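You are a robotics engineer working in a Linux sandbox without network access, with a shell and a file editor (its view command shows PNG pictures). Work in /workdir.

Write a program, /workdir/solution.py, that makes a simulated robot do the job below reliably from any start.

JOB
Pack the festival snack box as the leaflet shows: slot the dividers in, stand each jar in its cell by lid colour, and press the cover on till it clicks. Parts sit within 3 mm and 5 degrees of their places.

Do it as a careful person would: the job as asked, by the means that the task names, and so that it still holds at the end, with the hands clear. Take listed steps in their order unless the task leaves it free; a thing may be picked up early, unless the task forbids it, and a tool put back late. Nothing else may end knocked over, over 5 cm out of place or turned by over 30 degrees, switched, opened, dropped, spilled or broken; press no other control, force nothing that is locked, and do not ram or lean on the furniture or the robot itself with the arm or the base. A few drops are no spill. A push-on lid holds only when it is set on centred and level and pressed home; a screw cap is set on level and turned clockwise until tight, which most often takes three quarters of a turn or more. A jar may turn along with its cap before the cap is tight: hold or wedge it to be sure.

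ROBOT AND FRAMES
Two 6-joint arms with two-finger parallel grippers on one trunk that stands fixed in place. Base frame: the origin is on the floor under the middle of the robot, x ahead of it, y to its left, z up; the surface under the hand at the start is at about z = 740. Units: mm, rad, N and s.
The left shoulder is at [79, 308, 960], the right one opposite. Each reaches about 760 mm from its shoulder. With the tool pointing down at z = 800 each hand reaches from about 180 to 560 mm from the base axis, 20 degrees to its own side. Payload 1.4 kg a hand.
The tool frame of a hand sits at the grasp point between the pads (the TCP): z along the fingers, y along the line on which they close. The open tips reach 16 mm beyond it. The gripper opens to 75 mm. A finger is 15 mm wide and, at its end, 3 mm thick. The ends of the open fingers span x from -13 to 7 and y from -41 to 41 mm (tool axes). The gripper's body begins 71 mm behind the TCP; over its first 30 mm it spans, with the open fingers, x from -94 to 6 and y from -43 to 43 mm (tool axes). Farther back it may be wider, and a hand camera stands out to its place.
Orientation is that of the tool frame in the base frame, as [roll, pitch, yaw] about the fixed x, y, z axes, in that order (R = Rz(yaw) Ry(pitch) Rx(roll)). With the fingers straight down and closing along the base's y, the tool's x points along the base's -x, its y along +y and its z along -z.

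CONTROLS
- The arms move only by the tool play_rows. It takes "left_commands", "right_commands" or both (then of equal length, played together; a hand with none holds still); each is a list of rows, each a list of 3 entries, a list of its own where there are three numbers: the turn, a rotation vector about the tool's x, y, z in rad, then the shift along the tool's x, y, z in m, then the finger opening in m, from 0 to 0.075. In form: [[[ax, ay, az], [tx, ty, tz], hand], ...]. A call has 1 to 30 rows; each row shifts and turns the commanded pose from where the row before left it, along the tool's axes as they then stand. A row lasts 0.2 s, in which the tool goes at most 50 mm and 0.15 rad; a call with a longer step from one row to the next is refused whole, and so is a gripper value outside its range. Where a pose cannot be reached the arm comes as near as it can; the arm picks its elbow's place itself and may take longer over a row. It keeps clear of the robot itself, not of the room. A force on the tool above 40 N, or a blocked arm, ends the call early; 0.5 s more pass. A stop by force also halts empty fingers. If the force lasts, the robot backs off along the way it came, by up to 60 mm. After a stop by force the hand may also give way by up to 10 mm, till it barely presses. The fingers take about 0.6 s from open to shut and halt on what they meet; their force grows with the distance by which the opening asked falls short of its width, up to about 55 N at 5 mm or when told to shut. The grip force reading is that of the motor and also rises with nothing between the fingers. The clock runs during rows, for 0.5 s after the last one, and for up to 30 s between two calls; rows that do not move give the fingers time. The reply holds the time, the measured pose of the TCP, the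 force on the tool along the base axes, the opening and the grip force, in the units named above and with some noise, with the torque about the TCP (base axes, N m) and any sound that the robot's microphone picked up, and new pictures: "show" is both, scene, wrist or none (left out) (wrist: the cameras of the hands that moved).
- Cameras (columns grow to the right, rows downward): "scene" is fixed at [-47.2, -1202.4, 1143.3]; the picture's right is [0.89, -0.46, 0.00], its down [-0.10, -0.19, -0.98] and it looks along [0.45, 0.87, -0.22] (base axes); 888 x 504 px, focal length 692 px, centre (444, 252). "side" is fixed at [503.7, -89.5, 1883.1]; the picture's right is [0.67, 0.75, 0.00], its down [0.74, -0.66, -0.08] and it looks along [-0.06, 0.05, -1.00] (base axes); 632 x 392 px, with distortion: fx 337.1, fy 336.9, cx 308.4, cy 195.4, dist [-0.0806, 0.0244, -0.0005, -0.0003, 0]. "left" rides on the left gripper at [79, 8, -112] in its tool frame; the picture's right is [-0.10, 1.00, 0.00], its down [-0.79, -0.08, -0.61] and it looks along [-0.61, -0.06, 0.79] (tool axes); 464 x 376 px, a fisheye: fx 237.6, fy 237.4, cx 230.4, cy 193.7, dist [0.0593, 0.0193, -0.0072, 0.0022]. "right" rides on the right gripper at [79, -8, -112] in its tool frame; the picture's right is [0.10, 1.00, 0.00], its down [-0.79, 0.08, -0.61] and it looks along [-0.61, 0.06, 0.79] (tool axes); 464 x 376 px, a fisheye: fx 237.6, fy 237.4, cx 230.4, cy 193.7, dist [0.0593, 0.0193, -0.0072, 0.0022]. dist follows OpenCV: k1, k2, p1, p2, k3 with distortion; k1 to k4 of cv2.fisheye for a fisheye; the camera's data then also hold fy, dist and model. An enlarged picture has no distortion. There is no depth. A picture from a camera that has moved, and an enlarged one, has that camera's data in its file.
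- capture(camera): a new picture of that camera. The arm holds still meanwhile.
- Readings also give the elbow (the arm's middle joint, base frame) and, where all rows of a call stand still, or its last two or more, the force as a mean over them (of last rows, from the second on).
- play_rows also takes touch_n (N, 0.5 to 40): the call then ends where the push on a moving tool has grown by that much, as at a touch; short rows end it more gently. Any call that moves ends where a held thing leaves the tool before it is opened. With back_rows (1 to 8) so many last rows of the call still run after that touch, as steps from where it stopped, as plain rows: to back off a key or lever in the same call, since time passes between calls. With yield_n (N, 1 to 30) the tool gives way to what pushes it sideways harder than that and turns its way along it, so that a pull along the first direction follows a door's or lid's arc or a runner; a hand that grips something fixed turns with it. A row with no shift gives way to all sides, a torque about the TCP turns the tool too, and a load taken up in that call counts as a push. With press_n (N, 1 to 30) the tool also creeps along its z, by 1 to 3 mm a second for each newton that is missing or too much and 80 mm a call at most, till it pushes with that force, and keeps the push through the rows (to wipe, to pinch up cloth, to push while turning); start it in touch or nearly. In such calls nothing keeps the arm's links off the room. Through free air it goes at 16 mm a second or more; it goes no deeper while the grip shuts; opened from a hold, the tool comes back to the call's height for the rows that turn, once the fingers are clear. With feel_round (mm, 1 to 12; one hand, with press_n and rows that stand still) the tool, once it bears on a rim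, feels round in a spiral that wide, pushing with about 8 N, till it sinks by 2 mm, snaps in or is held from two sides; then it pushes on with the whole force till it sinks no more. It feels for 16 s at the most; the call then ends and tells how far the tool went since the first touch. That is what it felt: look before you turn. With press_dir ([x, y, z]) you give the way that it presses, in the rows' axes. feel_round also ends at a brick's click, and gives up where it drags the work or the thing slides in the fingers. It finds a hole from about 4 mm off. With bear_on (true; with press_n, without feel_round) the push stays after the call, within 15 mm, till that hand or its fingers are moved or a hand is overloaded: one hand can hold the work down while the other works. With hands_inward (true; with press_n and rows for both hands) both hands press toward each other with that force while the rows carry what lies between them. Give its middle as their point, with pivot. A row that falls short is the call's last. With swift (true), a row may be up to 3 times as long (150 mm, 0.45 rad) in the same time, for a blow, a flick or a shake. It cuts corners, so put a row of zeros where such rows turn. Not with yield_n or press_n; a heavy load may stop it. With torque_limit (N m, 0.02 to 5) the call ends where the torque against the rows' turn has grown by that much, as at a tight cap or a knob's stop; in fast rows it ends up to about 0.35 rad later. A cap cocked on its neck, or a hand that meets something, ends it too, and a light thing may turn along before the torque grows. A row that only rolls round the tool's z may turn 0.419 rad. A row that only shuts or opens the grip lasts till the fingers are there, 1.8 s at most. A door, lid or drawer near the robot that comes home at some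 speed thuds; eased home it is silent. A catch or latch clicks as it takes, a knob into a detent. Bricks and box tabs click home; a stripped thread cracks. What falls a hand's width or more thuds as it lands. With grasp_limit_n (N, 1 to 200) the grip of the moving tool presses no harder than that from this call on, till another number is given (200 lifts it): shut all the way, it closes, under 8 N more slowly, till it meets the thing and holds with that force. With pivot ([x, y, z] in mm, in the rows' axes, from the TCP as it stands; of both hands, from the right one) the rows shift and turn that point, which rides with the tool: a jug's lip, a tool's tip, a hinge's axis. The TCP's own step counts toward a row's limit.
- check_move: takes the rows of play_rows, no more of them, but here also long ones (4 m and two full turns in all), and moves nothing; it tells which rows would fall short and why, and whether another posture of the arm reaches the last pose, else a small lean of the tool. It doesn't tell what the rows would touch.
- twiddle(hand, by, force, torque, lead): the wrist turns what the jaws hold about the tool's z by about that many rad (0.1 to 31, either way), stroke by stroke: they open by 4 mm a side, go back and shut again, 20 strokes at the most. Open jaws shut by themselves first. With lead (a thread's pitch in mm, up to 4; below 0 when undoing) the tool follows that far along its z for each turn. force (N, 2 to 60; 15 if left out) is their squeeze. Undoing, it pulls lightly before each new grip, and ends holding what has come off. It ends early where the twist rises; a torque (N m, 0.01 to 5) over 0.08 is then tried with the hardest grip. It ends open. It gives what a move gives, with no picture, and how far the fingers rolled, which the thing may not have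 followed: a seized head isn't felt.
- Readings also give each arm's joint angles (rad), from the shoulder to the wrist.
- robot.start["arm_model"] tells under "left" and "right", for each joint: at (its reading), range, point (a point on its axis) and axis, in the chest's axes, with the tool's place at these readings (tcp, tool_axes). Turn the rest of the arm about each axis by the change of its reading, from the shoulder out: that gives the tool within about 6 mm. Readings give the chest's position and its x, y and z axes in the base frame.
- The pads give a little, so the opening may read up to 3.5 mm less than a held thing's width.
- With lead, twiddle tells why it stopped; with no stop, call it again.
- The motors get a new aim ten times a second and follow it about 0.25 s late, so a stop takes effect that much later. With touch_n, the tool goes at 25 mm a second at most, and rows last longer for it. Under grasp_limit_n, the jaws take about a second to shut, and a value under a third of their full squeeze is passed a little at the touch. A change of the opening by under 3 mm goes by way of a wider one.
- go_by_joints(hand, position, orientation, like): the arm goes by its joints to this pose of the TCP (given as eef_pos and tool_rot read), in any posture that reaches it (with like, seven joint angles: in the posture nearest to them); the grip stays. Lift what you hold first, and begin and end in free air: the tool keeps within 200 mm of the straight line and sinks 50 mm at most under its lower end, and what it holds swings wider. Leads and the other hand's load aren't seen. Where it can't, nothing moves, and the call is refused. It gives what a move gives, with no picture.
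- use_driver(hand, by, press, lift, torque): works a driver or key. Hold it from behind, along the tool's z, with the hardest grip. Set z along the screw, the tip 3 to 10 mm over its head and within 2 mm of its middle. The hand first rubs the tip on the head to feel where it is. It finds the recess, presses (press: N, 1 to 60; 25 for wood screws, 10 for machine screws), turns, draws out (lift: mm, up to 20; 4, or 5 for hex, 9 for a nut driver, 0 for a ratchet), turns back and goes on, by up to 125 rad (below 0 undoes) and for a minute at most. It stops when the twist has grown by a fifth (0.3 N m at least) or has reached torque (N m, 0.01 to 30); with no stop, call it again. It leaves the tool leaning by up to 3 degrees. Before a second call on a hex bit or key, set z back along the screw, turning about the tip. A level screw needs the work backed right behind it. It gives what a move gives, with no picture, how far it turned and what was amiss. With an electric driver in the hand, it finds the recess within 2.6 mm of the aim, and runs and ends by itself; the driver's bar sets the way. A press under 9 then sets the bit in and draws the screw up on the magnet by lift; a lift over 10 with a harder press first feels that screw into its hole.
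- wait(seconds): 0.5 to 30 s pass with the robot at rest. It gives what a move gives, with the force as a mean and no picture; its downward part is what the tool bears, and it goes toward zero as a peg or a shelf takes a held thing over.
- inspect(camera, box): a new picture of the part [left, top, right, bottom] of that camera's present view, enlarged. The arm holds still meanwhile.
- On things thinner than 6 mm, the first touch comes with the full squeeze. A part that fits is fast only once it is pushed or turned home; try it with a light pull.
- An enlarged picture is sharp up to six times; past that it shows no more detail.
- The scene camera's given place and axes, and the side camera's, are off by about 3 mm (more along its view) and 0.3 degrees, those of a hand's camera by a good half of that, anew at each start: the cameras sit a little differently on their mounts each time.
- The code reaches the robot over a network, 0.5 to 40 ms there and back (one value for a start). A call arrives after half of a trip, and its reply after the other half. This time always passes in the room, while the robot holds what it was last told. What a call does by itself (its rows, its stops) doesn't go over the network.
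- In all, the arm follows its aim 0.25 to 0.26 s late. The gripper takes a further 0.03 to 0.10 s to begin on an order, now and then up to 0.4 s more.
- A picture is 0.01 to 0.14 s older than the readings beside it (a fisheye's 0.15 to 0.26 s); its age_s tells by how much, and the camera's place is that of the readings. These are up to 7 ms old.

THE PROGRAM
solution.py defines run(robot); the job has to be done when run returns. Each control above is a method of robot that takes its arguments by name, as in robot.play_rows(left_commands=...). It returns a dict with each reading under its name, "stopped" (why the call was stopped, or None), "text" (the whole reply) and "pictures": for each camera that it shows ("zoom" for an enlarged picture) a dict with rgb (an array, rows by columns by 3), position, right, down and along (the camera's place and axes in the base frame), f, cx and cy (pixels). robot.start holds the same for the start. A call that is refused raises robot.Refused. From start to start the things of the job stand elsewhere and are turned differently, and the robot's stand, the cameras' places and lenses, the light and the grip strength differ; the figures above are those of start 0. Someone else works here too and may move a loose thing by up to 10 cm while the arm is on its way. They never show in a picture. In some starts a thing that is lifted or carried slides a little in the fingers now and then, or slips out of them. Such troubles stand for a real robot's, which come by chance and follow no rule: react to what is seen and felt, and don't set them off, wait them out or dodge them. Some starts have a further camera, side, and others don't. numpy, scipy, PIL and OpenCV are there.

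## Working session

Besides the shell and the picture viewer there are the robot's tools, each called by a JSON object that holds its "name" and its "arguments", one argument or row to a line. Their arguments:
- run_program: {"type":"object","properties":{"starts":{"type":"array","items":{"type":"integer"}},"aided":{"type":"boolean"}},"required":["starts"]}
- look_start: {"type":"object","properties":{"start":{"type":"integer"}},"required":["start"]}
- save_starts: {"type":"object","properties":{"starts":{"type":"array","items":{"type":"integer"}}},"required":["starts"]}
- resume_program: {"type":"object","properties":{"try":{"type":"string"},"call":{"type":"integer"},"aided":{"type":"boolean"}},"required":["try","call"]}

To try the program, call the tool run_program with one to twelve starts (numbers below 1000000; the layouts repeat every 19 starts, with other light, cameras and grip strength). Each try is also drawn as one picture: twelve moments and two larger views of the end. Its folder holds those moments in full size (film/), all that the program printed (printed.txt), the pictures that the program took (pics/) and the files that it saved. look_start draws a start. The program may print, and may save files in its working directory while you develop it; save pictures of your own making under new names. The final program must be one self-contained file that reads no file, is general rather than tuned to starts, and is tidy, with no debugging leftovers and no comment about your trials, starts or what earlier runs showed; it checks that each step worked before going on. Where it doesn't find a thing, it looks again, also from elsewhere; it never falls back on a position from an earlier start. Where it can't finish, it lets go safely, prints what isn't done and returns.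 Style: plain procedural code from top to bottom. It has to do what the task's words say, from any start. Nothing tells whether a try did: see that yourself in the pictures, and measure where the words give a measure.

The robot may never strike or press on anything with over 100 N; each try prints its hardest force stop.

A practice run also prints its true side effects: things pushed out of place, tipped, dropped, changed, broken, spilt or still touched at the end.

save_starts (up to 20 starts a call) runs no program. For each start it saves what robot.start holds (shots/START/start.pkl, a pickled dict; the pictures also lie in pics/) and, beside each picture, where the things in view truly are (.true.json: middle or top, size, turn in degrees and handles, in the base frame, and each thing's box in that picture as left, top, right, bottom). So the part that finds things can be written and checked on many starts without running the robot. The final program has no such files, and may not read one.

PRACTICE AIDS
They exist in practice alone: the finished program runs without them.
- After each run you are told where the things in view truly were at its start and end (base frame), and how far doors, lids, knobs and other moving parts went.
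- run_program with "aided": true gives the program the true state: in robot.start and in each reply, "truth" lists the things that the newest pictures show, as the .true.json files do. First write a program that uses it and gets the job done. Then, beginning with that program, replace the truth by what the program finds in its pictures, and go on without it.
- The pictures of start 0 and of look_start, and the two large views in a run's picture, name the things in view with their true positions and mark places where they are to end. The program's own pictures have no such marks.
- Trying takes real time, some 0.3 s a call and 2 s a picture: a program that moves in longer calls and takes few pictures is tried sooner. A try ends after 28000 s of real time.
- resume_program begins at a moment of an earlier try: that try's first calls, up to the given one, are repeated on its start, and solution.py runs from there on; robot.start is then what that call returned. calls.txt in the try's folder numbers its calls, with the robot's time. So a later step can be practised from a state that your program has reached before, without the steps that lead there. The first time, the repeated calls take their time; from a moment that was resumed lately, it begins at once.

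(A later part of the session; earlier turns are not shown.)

```bash
cd /workdir && sed -n 1,470p solution.py
```

```text
"""Packs the festival snack box: dividers, jars by lid colour, cover.

The hand cameras measure the parts by fitting their outlines. One Kalman filter holds the places of all
parts together with the errors of both arms' readings. Units are mm, rad and N.
"""
import contextlib
import itertools

import cv2
import numpy as np
from scipy.linalg import block_diag
from scipy.ndimage import correlate1d
from scipy.spatial import ConvexHull
from scipy.spatial.transform import Rotation

HANDS = ('left', 'right')
SIDE = {'left': 1.0, 'right': -1.0}
OTHER = {'left': 'right', 'right': 'left'}


# ---------------------------------------------------------------- frames

def rot(v):
    return cv2.Rodrigues(np.array(v, float))[0]


def rotvec(R):
    return Rotation.from_matrix(R).as_rotvec()


def frame(R, p):
    T = np.eye(4)
    T[:3, :3], T[:3, 3] = R, p
    return T


def inv(T):
    return frame(T[:3, :3].T, -T[:3, :3].T @ T[:3, 3])


def shift(x=0.0, y=0.0, z=0.0, yaw=0.0):
    return frame(rot([0, 0, yaw]), [x, y, z])


def rolled(angle):
    return frame(rot([angle, 0, 0]), 0)


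def apply(T, P):
    return np.asarray(P, float) @ T[:3, :3].T + T[:3, 3]


def twist(v):
    return frame(rot(v[3:]), v[:3])


def untwist(T):
    return np.r_[T[:3, 3], rotvec(T[:3, :3])]


def adjoint(T):
    """Carries a small shift and turn from the frame T into the frame in which T is given."""
    x, y, z = T[:3, 3]
    A = np.zeros((6, 6))
    A[:3, :3] = A[3:, 3:] = T[:3, :3]
    A[:3, 3:] = np.array([[0, -z, y], [z, 0, -x], [-y, x, 0]]) @ T[:3, :3]
    return A


def yaw_of(T):
    return np.arctan2(T[1, 0], T[0, 0])


def length(v, axis=None):
    return np.linalg.norm(v, axis=axis)


# ---------------------------------------------------------------- the arms' kinematics

SHOULDER = {hand: np.array([60.0, 300.0 * SIDE[hand], 960.0]) for hand in HANDS}
LINKS = np.array([[0, 0, 0], [20, 0, 0], [0, 0, 264], [245, 0, 60], [0, 0, -74], [0, 0, 0]], float)
AXES = np.array([[0, 0, 1], [0, 1, 0], [0, 1, 0], [0, 1, 0], [1, 0, 0], [0, 0, 1]], float)
TOOL_DOWN = np.diag([-1.0, 1.0, -1.0])
FLANGE = frame(TOOL_DOWN, [-44, 0, -166.3])
PAD = np.array([0.0, 0.0, 8.0])       # the point between the pads that is put on a part, in the tool's frame
LONGEST_SPAN = 513.5
JOINT_RANGE = np.radians([[-100, -60, -60, -82, -80, -112], [100, 100, 65, -7, 80, 112]])


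def tool_axes(heading, tilt=0.0, lean=0.0):
    """heading: the way from the camera to the fingers; tilt: fingers swung that way; lean: swung to its left."""
    return rot([0, 0, heading]) @ rot([lean, 0, 0]) @ rot([0, -tilt, 0]) @ TOOL_DOWN


def link_frames(hand, q):
    frames = [frame(np.eye(3), SHOULDER[hand])]
    for link, axis, angle in zip(LINKS, AXES, q):
        frames.append(frames[-1] @ frame(rot(axis * angle), link))
    return np.array(frames[1:] + [frames[-1] @ FLANGE])


def forward(hand, q):
    return link_frames(hand, q)[-1]


def inverse(hand, T):
    """The joint angles for a tool pose. A pose out of reach is drawn in toward the shoulder."""
    wrist = (T @ inv(FLANGE))[:3, 3] - SHOULDER[hand]
    swing = np.arctan2(wrist[1], wrist[0])
    M = rot([0, 0, -swing]) @ T[:3, :3] @ TOOL_DOWN
    pitch, lean, roll = np.arctan2(M[0, 2], M[2, 2]), -np.arcsin(M[1, 2]), np.arctan2(M[1, 0], M[1, 1])
    out = length(wrist[:2]) - LINKS[1, 0] - LINKS[4, 2] * np.sin(pitch)
    up = wrist[2] - LINKS[4, 2] * np.cos(pitch)
    out = min(out, np.sqrt(max(LONGEST_SPAN ** 2 - up ** 2, 0)))
    span, upper, fore = np.hypot(out, up), length(LINKS[2]), length(LINKS[3])
    at_shoulder = np.arccos(np.clip((upper ** 2 + span ** 2 - fore ** 2) / (2 * upper * span), -1, 1))
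    at_wrist = np.arccos(np.clip((fore ** 2 + span ** 2 - upper ** 2) / (2 * fore * span), -1, 1))
    shoulder = np.pi / 2 - np.arctan2(up, out) - at_shoulder
    forearm = at_wrist - np.arctan2(up, out) + np.arctan2(LINKS[3, 2], LINKS[3, 0])
    return np.array([swing, shoulder, forearm - shoulder, pitch - forearm, lean, roll])


def jacobian(hand, q, point=(0, 0, 0)):
    """Shift of a point of the tool and turn of the tool, in base axes, for each joint."""
    frames = link_frames(hand, q)
    axes = np.einsum('nij,nj->ni', frames[:6, :3, :3], AXES)
    return np.c_[np.cross(axes, apply(frames[-1], point) - frames[:6, :3, 3]), axes].T


def weight_torques(hand, q):
    """Rough torques of the arm's own weight on its joints, in N m."""
    frames = link_frames(hand, q)
    centres = np.vstack([frames[2:5, :3, 3], apply(frames[5], [0, 0, -70])])
    weights = np.outer([15, 10, 5, 7], [0, 0, -0.001])
    return np.array([np.cross(centres - T[:3, 3], weights)[max(j - 2, 0):].sum(0) @ T[:3, :3] @ AXES[j]
                     for j, T in enumerate(frames[:6])])


def band(hand, q):
    """The joints stick until the command leads them by this much."""
    return np.radians([0.48, 0.38 + 0.11 * weight_torques(hand, q)[1], 1.03, 0.9, 0.78, 0.83])


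def read_joints(reply, hand):
    """The joint angles of a reply, counted as above, and refined by the finer reading of the tool's place."""
    q = np.delete(np.array(reply[hand + '_joint angles'], float), 2) - np.array([0, 0, 1, 1, 1, 0]) * np.pi / 2
    q *= [-SIDE[hand], 1, 1, 1, SIDE[hand], SIDE[hand]]
    J = jacobian(hand, q)[:3]
    return q + J.T @ np.linalg.solve(J @ J.T + np.eye(3) * 140.0 ** 2, reply[hand + '_eef_pos'] - forward(hand, q)[:3, 3])


# ---------------------------------------------------------------- the parts of the kit

BOARD = 752.0                 # height given to the surface under the box; the arms are calibrated against it
BOX = (89.5, 118.6, 33.0)     # half depth, half width, height
FLOOR = 4.0
PITCH = 58.0
CELLS = PITCH * np.array([(x, y) for x in (1, 0, -1) for y in (1.5, 0.5, -0.5, -1.5)])
JAR = (22.0, 52.0)            # radius, height
HALF_LENGTH = {'long': 115.5, 'short': 86.5}
DIVIDER_HEIGHT = 28.0
COVER = (93.8, 123.3, 37.0)
COVER_SEAT = 27.0             # height of the cover's lower edge on the closed box
KNOB_TOP = 64.0
COLOURS = ('red', 'green', 'yellow', 'blue')
WEIGHT = dict(long=0.2, short=0.15, cover=1.9, **dict.fromkeys(COLOURS, 0.45))

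# Usual, lowest and highest tint (log R/G, log G/B) of each material.
PAINT = {
    'board':  ((0.03, 0.12), (-0.2, -0.2), (0.3, 0.5)),
    'ivory':  ((0.05, 0.2), (-0.15, -0.15), (0.3, 0.8)),
    'bright': ((0.05, 0.15), (-0.15, -0.15), (0.3, 0.7)),
    'maroon': ((0.95, 0.15), (0.35, -0.4), (2.6, 1.2)),
    'gold':   ((0.25, 1.0), (-0.05, 0.17), (0.55, 2.5)),
    'orange': ((0.7, 1.0), (0.3, 0.3), (1.2, 2.5)),
    'amber':  ((0.7, 1.0), (0.22, 0.3), (1.2, 2.5)),
    'red':    ((1.2, 0.0), (0.25, -0.4), (2.8, 0.5)),
    'green':  ((-0.9, 0.55), (-2.8, 0.05), (-0.15, 1.6)),
    'blue':   ((-0.6, -0.8), (-2.0, -2.0), (0.0, -0.15)),
    'yellow': ((0.2, 1.4), (-0.05, 0.35), (0.5, 3.0)),
    'brown':  ((0.3, 0.35), (-0.3, -0.3), (1.0, 1.5)),
    'hand':   ((0.05, 0.05), (-0.3, -0.3), (0.5, 0.8)),
}
PAINT_NUMBER = {paint: number for number, paint in enumerate(PAINT)}
LIT = [PAINT_NUMBER['bright'], PAINT_NUMBER['amber']]      # the dividers' top faces, which catch the light
LIDS = [PAINT_NUMBER[colour] for colour in COLOURS]        # in glare they pale, but outshine the inside of the box
USUAL, LOWEST, HIGHEST = np.array(list(PAINT.values())).transpose(1, 0, 2)


def solid(points, paint, traced=True, spacing=4.0):
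    """A convex piece. Its marks lie along its edges: place, direction and the normals of the two faces."""
    points = np.array(points, float)
    hull = ConvexHull(points)
    normals, marks = hull.equations[:, :3], []
    for i, neighbours in enumerate(hull.neighbors if traced else []):
        for k, j in enumerate(neighbours):
            if i < j and normals[i] @ normals[j] < 0.9999:
                a, b = points[np.delete(hull.simplices[i], k)]
                count = int(length(b - a) / spacing + 0.7)
                marks += [np.r_[a + (n + 0.5) / count * (b - a), (b - a) / length(b - a), normals[i], normals[j]]
                          for n in range(count)]
    planes = hull.equations[np.unique(hull.equations.round(4) + 0.0, axis=0, return_index=True)[1]]
    return dict(points=points, planes=planes, paint=PAINT_NUMBER[paint], marks=np.reshape(marks, (-1, 12)),
                middle=points.mean(0), radius=length(points - points.mean(0), 1).max())


def swollen(piece, margin):
    return dict(piece, planes=piece['planes'] - [0, 0, 0, margin])


def corners(xs, ys, zs):
    return np.array(list(itertools.product(xs, ys, zs)), float)


def rings(*sizes):
    turn = np.arange(32) * np.pi / 16
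    return np.vstack([np.c_[r * np.cos(turn), r * np.sin(turn), np.full(32, z)] for r, z in sizes])


def box_shape(x=BOX[0], y=BOX[1], top=BOX[2], wall=2.5, rib=4.85, deep=5.5, floor=FLOOR):
    shape = [solid(corners((-x, x), (-y, y), (0, floor)), 'gold', False)]
    for s in (-1, 1):
        shape += [solid(corners((s * x, s * (x - wall)), (-y, y), (floor, top)), 'maroon'),
                  solid(corners((-x, x), (s * y, s * (y - wall)), (floor, top)), 'maroon'),
                  solid(corners((s * x, s * (x + 10)), (-62, 62), (0, 6.5)), 'hand', False),
                  solid(corners((-54, 54), (s * y, s * (y + 10)), (0, 6.5)), 'hand', False)]
        for side in (-1, 1):
            cut = [(side * u, z) for u, z in ((1.8, floor), (rib, floor), (rib, top), (4.2, top), (1.8, top - 4))]
            shape += [solid([(s * (x - wall - d), at + u, z) for u, z in cut for d in (0, deep)], 'gold')
                      for at in (-PITCH, 0, PITCH)]
            shape += [solid([(at + u, s * (y - wall - d), z) for u, z in cut for d in (0, deep)], 'gold')
                      for at in (-PITCH / 2, PITCH / 2)]
    return shape


def jar_shape(colour, radius=JAR[0], neck=39.2, top=JAR[1], bevel=1.5, flat=20.0):
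    return [solid(rings((radius, neck), (radius, top - bevel), (flat, top)), colour),
            solid(rings((20.5, 0), (20.5, neck)), 'brown', False)]


def plate(cut, paint):
    return solid([(x, y, z) for x, z in cut for y in (-1.5, 1.5)], paint)


def long_shape(end=HALF_LENGTH['long'], top=DIVIDER_HEIGHT, mouth=3.8, bevel=2.5):
    shape = [plate([(s * x, z) for s in (-1, 1) for x, z in ((end - bevel, 0), (end, bevel), (end, 14))], 'ivory')]
    for a, b in itertools.pairwise((-2 * end, -PITCH, 0, PITCH, 2 * end)):
        cut = [(np.clip(x, -end, end), z) for u, z in ((1.8, 14), (1.8, top - 2.5), (mouth, top - 0.1), (mouth, top))
               for x in (a + u, b - u)]
        shape += [plate(cut[:6], 'ivory'), plate(cut[4:], 'bright')]
    return shape


def short_shape(end=HALF_LENGTH['short'], top=DIVIDER_HEIGHT, bevel=2.5, notch=2.0):
    shape = [plate([(x, z) for x in (-end, end) for z in (top - 0.1, top)], 'amber'),
             plate([(x, z) for x in (-end, end) for z in (14, top - 0.1)], 'orange'),
             plate([(s * (PITCH / 2 - notch), z) for s in (-1, 1) for z in (0, 14)], 'orange')]
    cut = ((PITCH / 2 + notch, 14), (PITCH / 2 + notch, 0), (end - bevel, 0), (end, bevel), (end, 14))
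    return shape + [plate([(s * x, z) for x, z in cut], 'orange') for s in (-1, 1)]


def flat_shape(shape, lit, rim):
    """A divider that lies on its side catches the light with its broad face."""
    plates = [piece['points'] for piece in shape if piece['paint'] not in LIT]
    return ([solid(points * [1, 0.03, 1] + [0, y, 0], lit) for points in plates for y in (-1.5, 1.5)]
            + [solid(points, rim, False) for points in plates])


def cover_shape(x=COVER[0], y=COVER[1], roof=COVER[2], top=KNOB_TOP, wall=3.2, band=4.4, head=14.9, stem=9.0, thick=9.6):
    shape = [solid(rings((stem, top - thick - 4), (head, top - thick), (head, top - 1.5), (head - 1.5, top)), 'gold', spacing=3),
             solid(rings((stem, roof + 4), (stem, top - thick - 4)), 'gold'),
             solid(rings((14, roof), (stem, roof + 4)), 'gold')]
    for s in (-1, 1):
        shape += [solid(corners((s * x, s * (x - wall)), (-y, y), (0, band)), 'gold'),
                  solid(corners((-x, x), (s * y, s * (y - wall)), (0, band)), 'gold'),
                  solid(corners((s * (x - wall), s * (x - 6)), (-58, 58), (8, 9)), 'gold')]
    return shape


def hand_shape(gap):
    """What a hand hides in the pictures, with a margin."""
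    shape = [solid(corners((-94, 8), (-58, 58), (-110, -68)), 'hand', False),
             solid(corners((-84, -4), (-40, 40), (-270, -110)), 'hand', False)]
    for s in (-1, 1):
        tip = corners((-5, 8), (s * (gap / 2 - 2), s * (gap / 2 + 5)), (18,))
        root = corners((-70, 8), (s * (gap / 2 - 1), s * (gap / 2 + 32)), (-70,))
        shape.append(solid(np.vstack([tip, root]), 'hand', False))
    return shape


SHAPES = dict(box=box_shape(), long=long_shape(), short=short_shape(), cover=cover_shape(),
              **{colour: jar_shape(colour) for colour in COLOURS})
SHAPES['flat long'] = flat_shape(SHAPES['long'], 'bright', 'board')
SHAPES['flat short'] = flat_shape(SHAPES['short'], 'amber', 'orange')
SHAPES['leaning long'] = [dict(piece, paint=PAINT_NUMBER['ivory']) for piece in SHAPES['long']]
# The block that each kind fills, the corners of its underside, and the pieces of it that a hand must keep off.
BLOCK = {kind: solid(corners((-x, x), (-y, y), (0, z)), 'board', False) for kind, (x, y, z) in dict(
    box=BOX, cover=COVER, **{kind: (end, 1.5, DIVIDER_HEIGHT) for kind, end in HALF_LENGTH.items()}).items()}
BLOCK.update(dict.fromkeys(COLOURS, solid(rings((JAR[0], 0), JAR)[::2], 'board', False)))
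FEET = {kind: block['points'][block['points'][:, 2] == 0] for kind, block in BLOCK.items()}
BULK = {kind: [block] for kind, block in BLOCK.items()}
BULK.update(cover=[BLOCK['cover'], SHAPES['cover'][0]],
            box=[swollen(piece, 1.5) for piece in SHAPES['box'] if piece['paint'] == PAINT_NUMBER['maroon']])


def shape_of(kind, T):
    """Which face of a divider is lit depends on how far it leans."""
    if kind in HALF_LENGTH and T[2, 2] < 0.7:
        return SHAPES['flat ' + kind]
    return SHAPES['leaning long' if kind == 'long' and T[2, 2] < 0.96 else kind]


# ---------------------------------------------------------------- fitting a shape to a picture

def project(pic, P):
    return P[..., :2] / np.maximum(P[..., 2:], 1e-3) * pic['f'] + pic['centre']


def in_picture(pic, uv, margin=4):
    return np.all((uv > margin) & (uv < np.array(pic['rgb'].shape[1::-1]) - 1 - margin), -1)


def sample(image, uv):
    uv = np.clip(uv, -1e4, 1e4).astype(np.float32)
    return cv2.remap(image, uv[..., 0], uv[..., 1], cv2.INTER_LINEAR, borderMode=cv2.BORDER_REPLICATE)


def tint(rgb):
    return -np.diff(np.log(rgb + 8.0))


def likeness(tints, paint):
    odd = np.maximum(np.maximum(LOWEST[paint] - tints, tints - HIGHEST[paint]), 0).sum(-1)
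    return np.exp(-(odd / 0.15) ** 2)


def cast(pic, scene, uv):
    """The paint and the number of the solid that each pixel sees. scene: (pose in the camera's frame, shape) pairs."""
    rays = np.c_[(uv - pic['centre']) / pic['f'], np.ones(len(uv))]
    unit = rays / length(rays, 1)[:, None]
    depth, paint, owner = np.full(len(uv), 1e6), np.zeros(len(uv), int), np.full(len(uv), -1)
    for number, (T, piece) in enumerate((T, piece) for T, shape in scene for piece in shape):
        middle = apply(T, piece['middle'])
        near = np.flatnonzero((unit @ middle) ** 2 > middle @ middle - piece['radius'] ** 2)
        if len(near):
            normals = piece['planes'][:, :3] @ T[:3, :3].T
            slope = rays[near] @ normals.T + 1e-12
            meet = (normals @ T[:3, 3] - piece['planes'][:, 3]) / slope
            enter = np.where(slope < 0, meet, -1e9).max(1)
            hit = (enter > 0) & (enter < np.where(slope > 0, meet, 1e9).min(1)) & (enter < depth[near])
            depth[near[hit]], paint[near[hit]], owner[near[hit]] = enter[hit], piece['paint'], number
    return paint, owner


def outline(pic, T, shape, others):
    """The visible marks on a shape's outline: places, pixels, outward normals, and the paints inside and outside."""
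    marks = np.vstack([np.c_[piece['marks'], np.full(len(piece['marks']), i)] for i, piece in enumerate(shape)])
    view = marks[:, :3] - inv(T)[:3, 3]
    P = apply(T, marks[:, :3])
    uv = project(pic, P)
    keep = (np.sum(view * marks[:, 6:9], 1) * np.sum(view * marks[:, 9:12], 1) < 0) & (P[:, 2] > 20) & in_picture(pic, uv)
    marks, view, uv = marks[keep], view[keep], uv[keep]
    across = np.cross(view, marks[:, 3:6])
    across *= np.sign(np.sum(across * (marks[:, 6:9] + marks[:, 9:12]), 1))[:, None]
    normal = (across @ T[:3, :3].T)[:, :2]
    normal /= length(normal, 1)[:, None] + 1e-9
    seen = cast(pic, [(T, shape)] + others, np.vstack([uv + k * normal for k in (-1.6, -0.2, 0.5, 2.5)]))
    paint, owner = (a.reshape(4, len(uv)) for a in seen)
    keep = ((owner[1] == marks[:, 12]) & (paint[0] == paint[1]) & (paint[1] != paint[2]) & (paint[2] == paint[3])
            & (paint[2] != PAINT_NUMBER['hand']))
    return marks[keep, :3], uv[keep], normal[keep], paint[1, keep], paint[2, keep]


def edge_scores(pic, uv, normal, inner, outer, reach):
    """How well each place along the normals looks like the step from the inner paint to the outer, and where it lies."""
    steps = np.arange(-reach - 3, reach + 4)
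    line = uv[:, None] + steps[:, None] * normal[:, None]
    along = normal[:, None, ::-1] * [1, -1]
    rgb = np.mean([sample(pic['rgb'], line + k * along) for k in (-1.5, -0.5, 0.5, 1.5)], 0)
    inside, outside = (rgb[:, 1:-5] + rgb[:, 2:-4]) / 2, (rgb[:, 4:-2] + rgb[:, 5:-1]) / 2
    way = (USUAL[inner] - USUAL[outer]) * [1, 0.6]
    step = np.sum((tint(inside) - tint(outside)) * (way / (length(way, 1)[:, None] + 1e-9))[:, None], 2)
    brighter = np.log((inside.sum(2) + 24) / (outside.sum(2) + 24))
    alike, lit = length(way, 1)[:, None] < 0.1, np.isin(inner, LIT)[:, None]
    step = np.where(lit, np.maximum(step * ~alike, brighter), np.where(alike, np.abs(brighter), step))
    step = np.where((np.isin(inner, LIDS) & (outer != PAINT_NUMBER['board']))[:, None], np.maximum(step, 0.15 * brighter), step)
    score = (np.tanh(np.maximum(step - 0.04, 0) / 0.2) * likeness(tint(inside), inner[:, None])
             * (0.6 + 0.4 * likeness(tint(outside), outer[:, None])))
    slope = correlate1d(length(rgb[:, 2:] - rgb[:, :-2], 2), [0.2, 0.6, 0.2], axis=1)
    before, here, after = slope[:, 1:-3], slope[:, 2:-2], slope[:, 3:-1]
    peak = (here >= before) & (here > after)
    return score * peak, steps[3:-3] + peak * 0.5 * (before - after) / np.minimum(before - 2 * here + after, -1e-6)


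def best_match(score, J, z, scale):
    """A search by a shrinking cloud of guesses for the change of z that puts most marks on an edge."""
    rng = np.random.default_rng(0)
    score, J = score[::len(J) // 250 + 1], J[::len(J) // 250 + 1]
    cloud = rng.normal(size=(1500, len(z))) * 1.3 * scale
    for blur in np.geomspace(max(0.35 * np.median(length(J, 1)) * scale, 1.2), 1.0, 6):
        width = int(2 * blur) + 1
        padded = np.pad(score, ((0, 0), (width + 1, width + 1)))
        soft = np.max([np.roll(padded, k, 1) * np.exp(-0.5 * (k / blur) ** 2) for k in range(-width, width + 1)], 0)
        at = np.clip(np.rint(cloud @ J.T).astype(int) + soft.shape[1] // 2, 0, soft.shape[1] - 1)
        merit = soft[np.arange(len(J)), at].mean(1) - 0.004 * np.sum((z + cloud) ** 2, 1)
        best = cloud[np.argsort(-merit)[:60]]
        pick = rng.integers(60, size=(3, 900))
        cloud = np.vstack([best, best[pick[0] // 3] + 0.5 * (best[pick[1]] - best[pick[2]])])
    return best[0]


def fit(views, shape, spread):
    """Moves a shape onto its outline in one or more views, by z times the columns of spread (one sigma each).

    A view is a picture, the shape's pose in the camera's frame, and the other things in that frame.
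    Gives z, the information on it, the visible marks, and which of them lie on an edge.
    """
    unit = np.eye(spread.shape[1])
    z = np.zeros(len(unit))
    for scale in (1.0, 0.3, 0, 0):
        outlines = [(pic, T, *outline(pic, T @ twist(spread @ z), shape, others)) for pic, T, others in views]
        marks = np.vstack([traced[2] for traced in outlines])
        if len(marks) < 8:
            return dict(z=z, info=0 * unit, marks=marks, good=np.zeros(len(marks), bool))
        nudges = [twist(spread @ (z + 0.01 * e)) for e in unit]
        J = np.hstack([[np.sum((project(pic, apply(T @ nudge, X)) - uv) * normal, 1) / 0.01 for nudge in nudges]
                       for pic, T, X, uv, normal, _, _ in outlines]).T
        sway = np.percentile(length(J, 1), 70) * scale
        score, exact = np.hstack([edge_scores(pic, *traced, int(np.clip(3 * sway + 3, 6, 90)))
                                  for pic, _, X, *traced in outlines if len(X)])
        dz = best_match(score, J, z, scale) if sway > 0.8 else 0 * z
        rows, noise = np.arange(len(J)), 0.5 ** 2 * max(1.0, len(J) / 25)
        for slack in (3.0, 2.0, 1.5, 1.2, 1.0):
            miss = exact - (J @ dz)[:, None]
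            k = np.argmax(score * np.exp(-0.5 * (miss / (1.5 * slack)) ** 2), 1)
            weight = score[rows, k] / (1 + (miss[rows, k] / slack) ** 2) ** 2
            info = J.T @ (J * weight[:, None]) / noise
            dz = np.linalg.solve(info + unit, J.T @ (weight * exact[rows, k]) / noise - z)
        z = z + dz
    good = (score[rows, k] > 0.2) & (np.abs(exact[rows, k] - J @ dz) < 1.5)
    return dict(z=z, info=info, marks=marks, good=good)


def share_of(found, kind, whole=False):
    """The share of the marks that lie on an edge.

    A divider looks alike all along, so no quarter of it may be amiss. To be seen whole it must show them all, and its notches.
    """
    good, (x, _, z) = found['good'], found['marks'].T
    share = good.sum() / max(len(good), 1)
    if kind not in HALF_LENGTH:
        return share
    groups = [good[np.digitize(x / HALF_LENGTH[kind], [-0.5, 0, 0.5]) == quarter] for quarter in range(4)]
    if whole:
        upright_edges = good[np.abs(z[:, None] - [0, DIVIDER_HEIGHT / 2, DIVIDER_HEIGHT]).min(1) > 0.5]
        return min(share, *(1.5 * group.sum() / max(len(group), 15) for group in groups + [upright_edges]))
    return min(share, *(1.7 * (group.sum() + 3) / (len(group) + 3) for group in groups))


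# ---------------------------------------------------------------- what is known: the Kalman filter

# A joint's true angle differs from its reading by terms that go with: nothing, the load, the angle, the lead, chance.
JOINT_TERMS = np.radians([[0] * 6, [0] * 6, [0] * 6, [-0.21, -0.12, -0.08, -0.1, -0.16, -0.1], [0] * 6]).ravel()
JOINT_SIGMA = np.radians([[1.7] * 6, [0, 0.1, 0.1, 0.6, 0.6, 0], [0.4] * 6, [0.06] * 6, [0.15] * 6]).ravel()
SLIDE = [3.0, 0.3, 3.0, 0.01, 0.05, 0.01]


def camera_frame(shot):
    return frame(Rotation.from_matrix(np.c_[shot['right'], shot['down'], shot['along']]).as_matrix(), shot['position'])
```

```bash
cd /workdir && sed -n 470,900p solution.py
```

```text
def new_world(robot):
    w = dict(robot=robot, arm={}, value={}, at={}, parent={}, P=np.zeros((0, 0)),
             wanted={}, kind={}, fumbled=[], lost_at={}, taken_from={}, packed={}, fixtures=[], area=np.zeros((0, 3)),
             heard='', box_missed=0)
    for hand in HANDS:
        q = read_joints(robot.start, hand)
        lens = inv(forward(hand, q)) @ camera_frame(robot.start['pictures'][hand])
        w['arm'][hand] = dict(q=q, command=forward(hand, q), lead=np.zeros(6), gap=75.0, width=75.0, lens=lens, holds=None,
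                              weight=0.0)
        set_state(w, hand + ' shoulder', shift(*SHOULDER[hand]), [4, 4, 10, 0.004, 0.004, 0.004])
        set_state(w, hand + ' joints', JOINT_TERMS.copy(), JOINT_SIGMA)
        set_state(w, hand + ' camera', lens, [1.8, 1.8, 2.2, 0.004, 0.004, 0.004], hand)
    return w


def set_state(w, name, value, sigma, parent=None, H=None):
    """Gives an entry a new value with this uncertainty, beside what it takes over from other entries through H."""
    if name not in w['at']:
        w['at'][name] = slice(len(w['P']), len(w['P']) + len(sigma))
        w['P'] = np.pad(w['P'], (0, len(sigma)))
    at, P = w['at'][name], w['P']
    H = np.zeros((len(sigma), len(P))) if H is None else np.pad(H, ((0, 0), (0, len(P) - H.shape[1])))
    shared = H @ P
    P[at], P[:, at] = shared, shared.T
    P[at, at] = shared @ H.T
    w['value'][name], w['parent'][name] = value, parent
    loosen(w, name, sigma)


def loosen(w, name, sigma):
    """Adds uncertainty to an entry: in its own axes, or for a held part in those of the tool, about the pads."""
    spread = np.diag(sigma)
    if name in w['kind'] and w['parent'][name]:
        spread = adjoint(inv(w['value'][name]) @ shift(*PAD)) @ spread
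    w['P'][w['at'][name], w['at'][name]] += spread @ spread.T


def own_sigma(T, sigma):
    """An uncertainty along a part, across it and up, turned into the part's own axes."""
    R = (shift(yaw=-yaw_of(T)) @ T)[:3, :3]
    return np.sqrt(np.square(sigma) @ block_diag(R, R) ** 2)


def set_resting(w, name, T, sigma):
    set_state(w, name, T, own_sigma(T, sigma))


def joint_terms(hand, q, lead):
    factors = (np.ones(6), weight_torques(hand, q) - [0, 10, 6, 0, 0, 0], q, np.clip(lead / band(hand, q), -1, 1), np.ones(6))
    return np.hstack([np.diag(factor) for factor in factors])


def locate(w, name):
    """The pose of a hand, a camera or a part, and how it moves, in its own axes, with the filter's entries."""
    if name is None:
        return np.eye(4), np.zeros((6, len(w['P'])))
    if name in HANDS:
        terms = joint_terms(name, w['arm'][name]['q'], w['arm'][name]['lead'])
        q = w['arm'][name]['q'] + terms @ w['value'][name + ' joints']
        parent, at, own = name + ' shoulder', w['at'][name + ' joints'], shift(*-SHOULDER[name]) @ forward(name, q)
        moves = block_diag(own[:3, :3].T, own[:3, :3].T) @ jacobian(name, q) @ terms
    else:
        parent, at, own, moves = w['parent'][name], w['at'][name], w['value'][name], np.eye(6)
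    T, H = locate(w, parent)
    H = adjoint(inv(own)) @ H
    H[:, at] += moves
    return T @ own, H


def pose(w, name):
    return locate(w, name)[0]


def relate(w, seen_from, name):
    (A, HA), (B, HB) = locate(w, seen_from), locate(w, name)
    return inv(A) @ B, HB - adjoint(inv(B) @ A) @ HA


def place_of(w, name):
    return inv(pose(w, 'box')) @ pose(w, name)


def correct(w, H, spread, z, info):
    """Takes in a measurement: what H describes was found at spread @ z, where spread @ spread.T was its covariance."""
    gain = w['P'] @ H.T @ np.linalg.inv(spread).T
    unit = np.eye(len(z))
    P = w['P'] - gain @ (unit - np.linalg.inv(unit + info)) @ gain.T
    w['P'] = (P + P.T) / 2
    change = gain @ z
    for name, value in w['value'].items():
        step = change[w['at'][name]]
        w['value'][name] = value @ twist(step) if value.ndim == 2 else value + step


def note_joints(w, hand, q, lead):
    """Takes in a new posture; the chance term of the joints' errors fades with the way gone."""
    arm = w['arm'][hand]
    kept = np.exp(-0.03 - length(q - arm['q']) / 0.6)
    at = slice(w['at'][hand + ' joints'].stop - 6, w['at'][hand + ' joints'].stop)
    w['value'][hand + ' joints'][-6:] *= kept
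    w['P'][at] *= kept
    w['P'][:, at] *= kept
    w['P'][at, at] += np.diag(JOINT_SIGMA[-6:] ** 2) * (1 - kept ** 2)
    arm.update(q=q, lead=lead)


def scene_of(w, pic, without=None):
    """All known parts and both hands in the camera's frame."""
    to_camera = inv(pose(w, pic['camera']) @ pic['turn'])
    parts = [(pose(w, name), kind) for name, kind in w['kind'].items() if name != without]
    return ([(to_camera @ T, shape_of(kind, T)) for T, kind in parts]
            + [(to_camera @ pose(w, hand), pic['hands'][hand]) for hand in HANDS])


def measure(w, pic, name, least=None, count=10, surprise=6.0):
    """Looks for a part near its known place. Where enough of its outline is there, the filter takes that in."""
    kind, (T, H) = w['kind'][name], relate(w, pic['camera'], name)
    blur = np.diag([0.15, 0.15, 0.15, 0.001, 0.001, 0.001]) ** 2
    spread = np.linalg.cholesky(H @ w['P'] @ H.T + blur)
    found = fit([(pic, inv(pic['turn']) @ T, scene_of(w, pic, name))], shape_of(kind, pose(w, name)), spread)
    share, least = share_of(found, kind, least is not None), least or (0.6 if kind in COLOURS else 0.45)
    seen = share >= least and found['good'].sum() >= count and length(found['z']) < surprise
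    if seen:
        correct(w, H, spread, found['z'], found['info'])
        pic['seen'].add(name)
    elif kind in COLOURS and not w['parent'][name] and len(found['good']) >= 25 and share < 0.35 and length(T[:3, 3]) < 400:
        pic['gone'].add(name)
    if kind == 'box':
        w['box_missed'] = 0 if seen else w['box_missed'] + (len(found['good']) >= 150 and share < 0.35)
    return seen


def measure_all(w, pic):
    """Measures every known part, the box first. A held part that is not where it was may have slid in the fingers."""
    eye = pose(w, pic['camera'])[:3, 3]
    for name in sorted(w['kind'], key=lambda name: (name != 'box', length(pose(w, name)[:3, 3] - eye))):
        if not w['parent'][name]:
            measure(w, pic, name)
        elif not measure(w, pic, name, surprise=3.5):
            loosen(w, name, SLIDE)
            measure(w, pic, name)


def picture_of(w, hand, shot):
    arm = w['arm'][hand]
    return dict(rgb=shot['rgb'].astype(np.float32), f=shot['f'], centre=np.array([shot['cx'], shot['cy']]) - 0.5,
                camera=hand + ' camera', turn=inv(forward(hand, arm['q']) @ arm['lens']) @ camera_frame(shot),
                hands={h: hand_shape(w['arm'][h]['width']) for h in HANDS}, seen=set(), gone=set())


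def forget(w, name, offset=0.0):
    w['lost_at'][name] = np.r_[pose(w, name)[:2, 3] + offset, BOARD]
    del w['kind'][name]


def look(w, hand, toward=None, half=150):
    """Takes a picture with a hand's camera, measures the known parts in it and looks for the missing ones."""
    whole = w['robot'].start['pictures'][hand]
    middle = np.array([whole['cx'], 0])
    if toward is not None:
        ray = apply(inv(pose(w, hand + ' camera')), toward)
        middle = [whole['cx'], whole['cy']] + whole['f'] * np.arccos(ray[2] / length(ray)) * ray[:2] / (length(ray[:2]) + 1e-9)
    u, v = np.clip(middle, half, np.array(whole['rgb'].shape[1::-1]) - half).astype(int).tolist()
    reply = w['robot'].inspect(camera=hand, box=[u - half, v - half, u + half, v + half])
    pic = picture_of(w, hand, reply['pictures']['zoom'])
    measure_all(w, pic)
    for name in sorted(pic['gone'] - set(w['packed'])) if toward is None else ():
        forget(w, name)
    pic['eye'] = pose(w, pic['camera']) @ pic['turn']
    discover(w, pic)
    pic['scene'] = scene_of(w, pic)
    return pic


# ---------------------------------------------------------------- moving

SAG = np.radians([0, -0.25, -0.05, -0.17, 0, 0])
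DRAG = 0.88                   # share of the band by which a moving joint trails
STIFFNESS = np.array([80, 80, 80, 10, 10, 10]) * 1000.0
CRUISE = BOARD + 145
STRETCHED = -0.75             # beyond this elbow angle the hand comes down on an arc, not plumb
OVERRUN = 100.0               # how far a travelling hand goes on before a stop takes effect
FINGER = np.array([(x, y, 16 - h) for h in (0, 8, 16, 24, 32, 42, 53, 64, 76)
                   for x, thick in ((-2 - 0.75 * h, 0.35), (2.5 - 0.4 * h, 0.35), (7, 0.1)) for y in (0, 3.5 + thick * h)])
GRIPPER_BODY = np.vstack([corners(range(-94, 7, 10), (-48, -16, 16, 48), (-71,)),
                          corners((-94, -44, 6), (-58, -20, 20, 58), (-105, -135, -165))])
CAMERA_BODY = corners((-16, 0, 16), (-16, 16), (-16, 0, 16))


class Slipped(Exception):
    """The part has left the fingers."""


def joints_for(w, hand, T, rough=False):
    """The joint readings at which the tool truly is at T."""
    true = inverse(hand, shift(*SHOULDER[hand]) @ inv(w['value'][hand + ' shoulder']) @ T)
    errors = w['value'][hand + ' joints']
    return true - (errors[:6] if rough else joint_terms(hand, true - errors[:6], np.zeros(6)) @ errors)


def note_reply(w, hand, reply):
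    arm = w['arm'][hand]
    q = read_joints(reply, hand)
    note_joints(w, hand, q, inverse(hand, arm['command']) - SAG - q)
    arm.update(width=reply[hand + '_width'], force=np.array(reply[hand + '_force']))
    w['heard'] += str(reply.get('heard', ''))


def reset_commands(w):
    """After a stop the commanded poses are not known; this sets them to where the tools are."""
    for hand, arm in w['arm'].items():
        arm['command'] = forward(hand, arm['q'])
        with contextlib.suppress(w['robot'].Refused):
            note_reply(w, hand, w['robot'].go_by_joints(
                hand=hand, position=arm['command'][:3, 3].tolist(),
                orientation=Rotation.from_matrix(arm['command'][:3, :3]).as_euler('xyz').tolist()))


def play(w, hand, aims):
    """Commands these joint angles in turn, and lets the arm come to rest. False if the robot stopped short."""
    arm, start, steps, done = w['arm'][hand], pose(w, hand), [], True
    for aim in aims:
        goal = forward(hand, aim + SAG + arm['weight'] * jacobian(hand, aim, PAD)[2] / STIFFNESS)
        way = untwist(inv(arm['command']) @ goal)
        for left in range(int(max(length(way[:3]) / 48, length(way[3:]) / 0.145)) + 1, 0, -1):
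            steps.append((untwist(inv(arm['command']) @ goal) / left / [1000, 1000, 1000, 1, 1, 1]).round(4))
            arm['command'] = arm['command'] @ frame(rot(steps[-1][3:]), steps[-1][:3] * 1000)
    rows = [[step[3:].tolist(), step[:3].tolist(), arm['gap'] / 1000] for step in steps + [np.zeros(6)] * 3]
    while rows and done:
        done = False
        with contextlib.suppress(w['robot'].Refused):
            reply = w['robot'].play_rows(**{hand + '_commands': rows[:30]})
            note_reply(w, hand, reply)
            rows, done = rows[30:], not reply['stopped'] and 'out of reach' not in reply['text']
    if not done:
        reset_commands(w)
    if arm['holds'] and arm['width'] < 0.3 * arm['grip']['width']:
        way_back = (start - pose(w, hand))[:2, 3]
        forget(w, arm['holds'], way_back * min(1, OVERRUN / (length(way_back) + 1)))
        arm.update(holds=None, weight=0.0)
        raise Slipped
    return done


def set_gap(w, hand, gap):
    w['arm'][hand]['gap'] = gap
    play(w, hand, [])


def eased(rows):
    """Shares of a way, one a row, that start and end gently; at top speed the way would take so many rows."""
    share = np.linspace(0, 1, int(1.5 * rows) + 4)[1:, None]
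    return share ** 2 * (3 - 2 * share)


def leg(w, hand, start, goal, speed, straight=True):
    """Joint angles, one set a row, that take the tool from start to goal. speed: mm a row at the most."""
    way = untwist(inv(start) @ goal)
    share = eased(max(length(way[:3]) / speed, length(way[3:]) / 0.13))
    if straight:
        return [joints_for(w, hand, start @ twist(way * s)) for s in share]
    return list(joints_for(w, hand, start) * (1 - share) + joints_for(w, hand, goal) * share)


def follow(w, hand, path, wiggle=0.0):
    """Takes the joints along a path, each led by what its friction takes. A wiggle of the wrist helps a part to slide in."""
    arm, aims = w['arm'][hand], []
    lead = arm['lead'] - arm['weight'] * jacobian(hand, arm['q'], PAD)[2] / STIFFNESS
    sense = np.clip(lead / band(hand, arm['q']) / DRAG, -1, 1)
    wiggle = np.broadcast_to(wiggle, len(path))
    for row, (last, q) in enumerate(itertools.pairwise([joints_for(w, hand, pose(w, hand))] + path)):
        sense = np.clip(sense + (q - last) / 0.0015, -1, 1)
        if wiggle[row]:
            sense[3:] = np.minimum(wiggle[row], [9, 9, 1.4]) * (-1) ** ((row + np.arange(3)) // 2) * (row < len(path) - 1)
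        aims.append(q + sense * DRAG * (band(hand, q) - w['value'][hand + ' joints'][18:24]))
    return play(w, hand, aims)


def move(w, hand, goal, speed=15.0, wiggle=0.0):
    return follow(w, hand, leg(w, hand, pose(w, hand), goal, speed), wiggle)


def misfit(T, goal, points):
    """How far the points lie from where they would be at the goal: sideways, and in height."""
    miss = apply(T, points) - apply(goal, points)
    return length(miss[:, :2], 1).max(), np.abs(miss[:, 2]).max()


def settle(w, hand, goal, points, within):
    """Brings these points of the tool to the goal. A fading to and fro of the command frees the wrist from its friction."""
    bias = np.zeros(6)
    for _ in range(5):
        here = pose(w, hand)
        sideways, height = misfit(here, goal, points)
        if sideways < within and height < 3.5:
            return True
        q, far = joints_for(w, hand, here), sideways > 6 or height > 3.5
        weights = np.r_[np.tile([1, 1, 1 if far else 0.2], len(points)) / np.sqrt(len(points)), [80 if far else 20] * 3]
        J = weights[:, None] * np.vstack([jacobian(hand, q, point)[:3] for point in points] + [jacobian(hand, q)[3:]])
        miss = weights * np.r_[(apply(goal, points) - apply(here, points)).ravel(), rotvec(goal[:3, :3] @ here[:3, :3].T)]
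        if far:
            step = np.linalg.solve(J.T @ J + np.diag([1, 1, 12.0 ** 2, 1, 1, 1]), J.T @ miss)
            follow(w, hand, list(q + step * eased(min(max(sideways, height) / 3, 10))))
            continue
        free = np.array([1, 0, 0, 1, 1, 1])
        for least in ([2, 0, 0, 0, 0, 0], 0.3, 0):
            step = np.linalg.lstsq(J * free, miss, rcond=1e-6)[0]
            free = free * (np.abs(step) * length(J, 0) >= least)
        swings = np.r_[np.repeat(np.linspace(1.4, 0.7, 6) * (-1) ** np.arange(6), 2), 0]
        play(w, hand, [q + step + (swing * band(hand, q) - bias) * free for swing in swings])
        bias += 0.4 * (joints_for(w, hand, pose(w, hand)) - q - step) * free
    return False


def hand_points(w, hand, gap):
    """Points on the fingers, the gripper's body and the camera, in the tool's frame."""
    finger = FINGER + [0, gap / 2, 0]
    return np.vstack([finger, finger * [1, -1, 1], GRIPPER_BODY, CAMERA_BODY + w['arm'][hand]['lens'][:3, 3]])


def obstacles(w, without=None):
    """The planes that bound each thing standing about, other than the part to be handled.

    What topples at a touch gets a margin: a divider in its rack, and a loose jar while a divider is handled.
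    """
    things = list(w['fixtures'])
    for name, kind in w['kind'].items():
        if name != without and w['parent'][name] is None:
            T, is_loose = w['value'][name], name not in w['packed']
            widened = np.diag([1, 0.2 if is_loose and kind in HALF_LENGTH and T[2, 2] > 0.9 else 1, 1, 1])
            margin = 6 if is_loose and kind in COLOURS and w['kind'].get(without) in HALF_LENGTH else 0
            things += [swollen(piece, margin)['planes'] @ widened @ inv(T) for piece in BULK[kind]]
    return [planes / length(planes[:, :3], 1)[:, None] for planes in things]


def clearance(points, things):
    if not things:
        return np.inf
    planes = np.vstack(things)
    firsts = np.cumsum([0] + [len(thing) for thing in things[:-1]])
    return np.maximum.reduceat(points @ planes[:, :3].T + planes[:, 3], firsts, axis=1).min()


def raised(T, height):
    return shift(z=max(height - T[2, 3], 0)) @ T


def backed(tool, distance):
    """The tool drawn back upward, in the plane between its fingers."""
    up = [0, 0, 1] - tool[2, 1] * tool[:3, 1]
    return shift(*up * distance / length(up)) @ tool


def rest_pose(hand):
    return frame(tool_axes(0.9 * SIDE[hand]), SHOULDER[hand] + [130, 200 * SIDE[hand], 20])


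def off_the_stop(w, hand, T):
    """The pose, pitched about its middle as far as the end stop of the wrist asks."""
    for _ in range(4):
        q = joints_for(w, hand, T)
        T = frame(rot(rot([0, 0, q[0]]) @ [0, min(JOINT_RANGE[1, 3] - q[3], 0) / 2, 0]) @ T[:3, :3], T[:3, 3])
    return T


def travel_height(w, hand, start, end):
    """The height at which the hand and its load pass over everything, however they swing on the way."""
    points, held = hand_points(w, hand, 75), w['arm'][hand]['holds']
    if held:
        points = np.vstack([points, apply(w['value'][held], BLOCK[w['kind'][held]]['points'])])
    postures = np.linspace(inverse(hand, raised(start, CRUISE)), inverse(hand, raised(end, CRUISE)), 12)
    return CRUISE + max(BOARD + KNOB_TOP + 8 - min(apply(forward(hand, q), points)[:, 2].min() for q in postures), 0)


def travel(w, hand, goal):
    """Takes the hand to the goal over the top of everything."""
    for _ in range(3):
        here = pose(w, hand)
        if length((here - goal)[:2, 3]) < 10 and length(untwist(inv(here) @ goal)[3:]) < 0.2:
            return move(w, hand, goal, 25)
        height = travel_height(w, hand, here, goal)
        start, end = (off_the_stop(w, hand, raised(T, height)) for T in (here, goal))
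        swing, _, elbow = joints_for(w, hand, goal)[:3]
        if elbow < STRETCHED:
            end = shift(*rot([0, 0, swing]) @ [-0.25 * (end - goal)[2, 3], 0, 0]) @ end
        path = leg(w, hand, here, start, 35) if here[2, 3] < height - 5 else []
        path += leg(w, hand, start, end, 42, straight=False)
        path += leg(w, hand, end, goal, 25, elbow > STRETCHED) if goal[2, 3] < height else []
        if follow(w, hand, path):
            return True
    return False


def park(w, hand):
    if length((pose(w, hand) - rest_pose(hand))[:3, 3]) > 40:
        travel(w, hand, rest_pose(hand))


def strain(w, hand, T):
    """How awkward a pose is for the arm; infinite out of reach."""
    q = joints_for(w, hand, T, rough=True)
    if np.any(q < JOINT_RANGE[0]) or np.any(q > JOINT_RANGE[1]):
        return np.inf
    return (max(-0.6 - q[2], 0) / 0.3) ** 2 + (max(-0.82 - q[2], 0) / 0.06) ** 2 + q[4] ** 2 + 0.1 * q[5] ** 2


def view_pose(w, hand, point, distance, turn, tilt, things):
    """The steepest pose from which the hand's camera sees the point past the fingers, or None."""
    heading = np.arctan2(*(point - SHOULDER[hand])[1::-1]) + turn
    for tilt in np.arange(tilt, 0.95, 0.05):
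        R = tool_axes(heading, tilt)
        T = frame(R, point - R @ (w['arm'][hand]['lens'][:3, 3] + distance * np.array([-0.31, 0, 0.95])))
        T = raised(T, BOARD + 110)
        if strain(w, hand, T) < 1.5 and clearance(apply(T, hand_points(w, hand, 75)), things) > 25:
            return T
    return None


def view(w, hand, point, distance, turn=0.0, tilt=0.0):
    """Goes and looks at a point. Gives the picture, or None if the hand has no view of it."""
    goal = view_pose(w, hand, np.array(point), distance, turn, tilt, obstacles(w))
    if goal is None:
        return None
    park(w, OTHER[hand])
    w['arm'][hand]['gap'] = 75.0
    travel(w, hand, goal)
    return look(w, hand)
```

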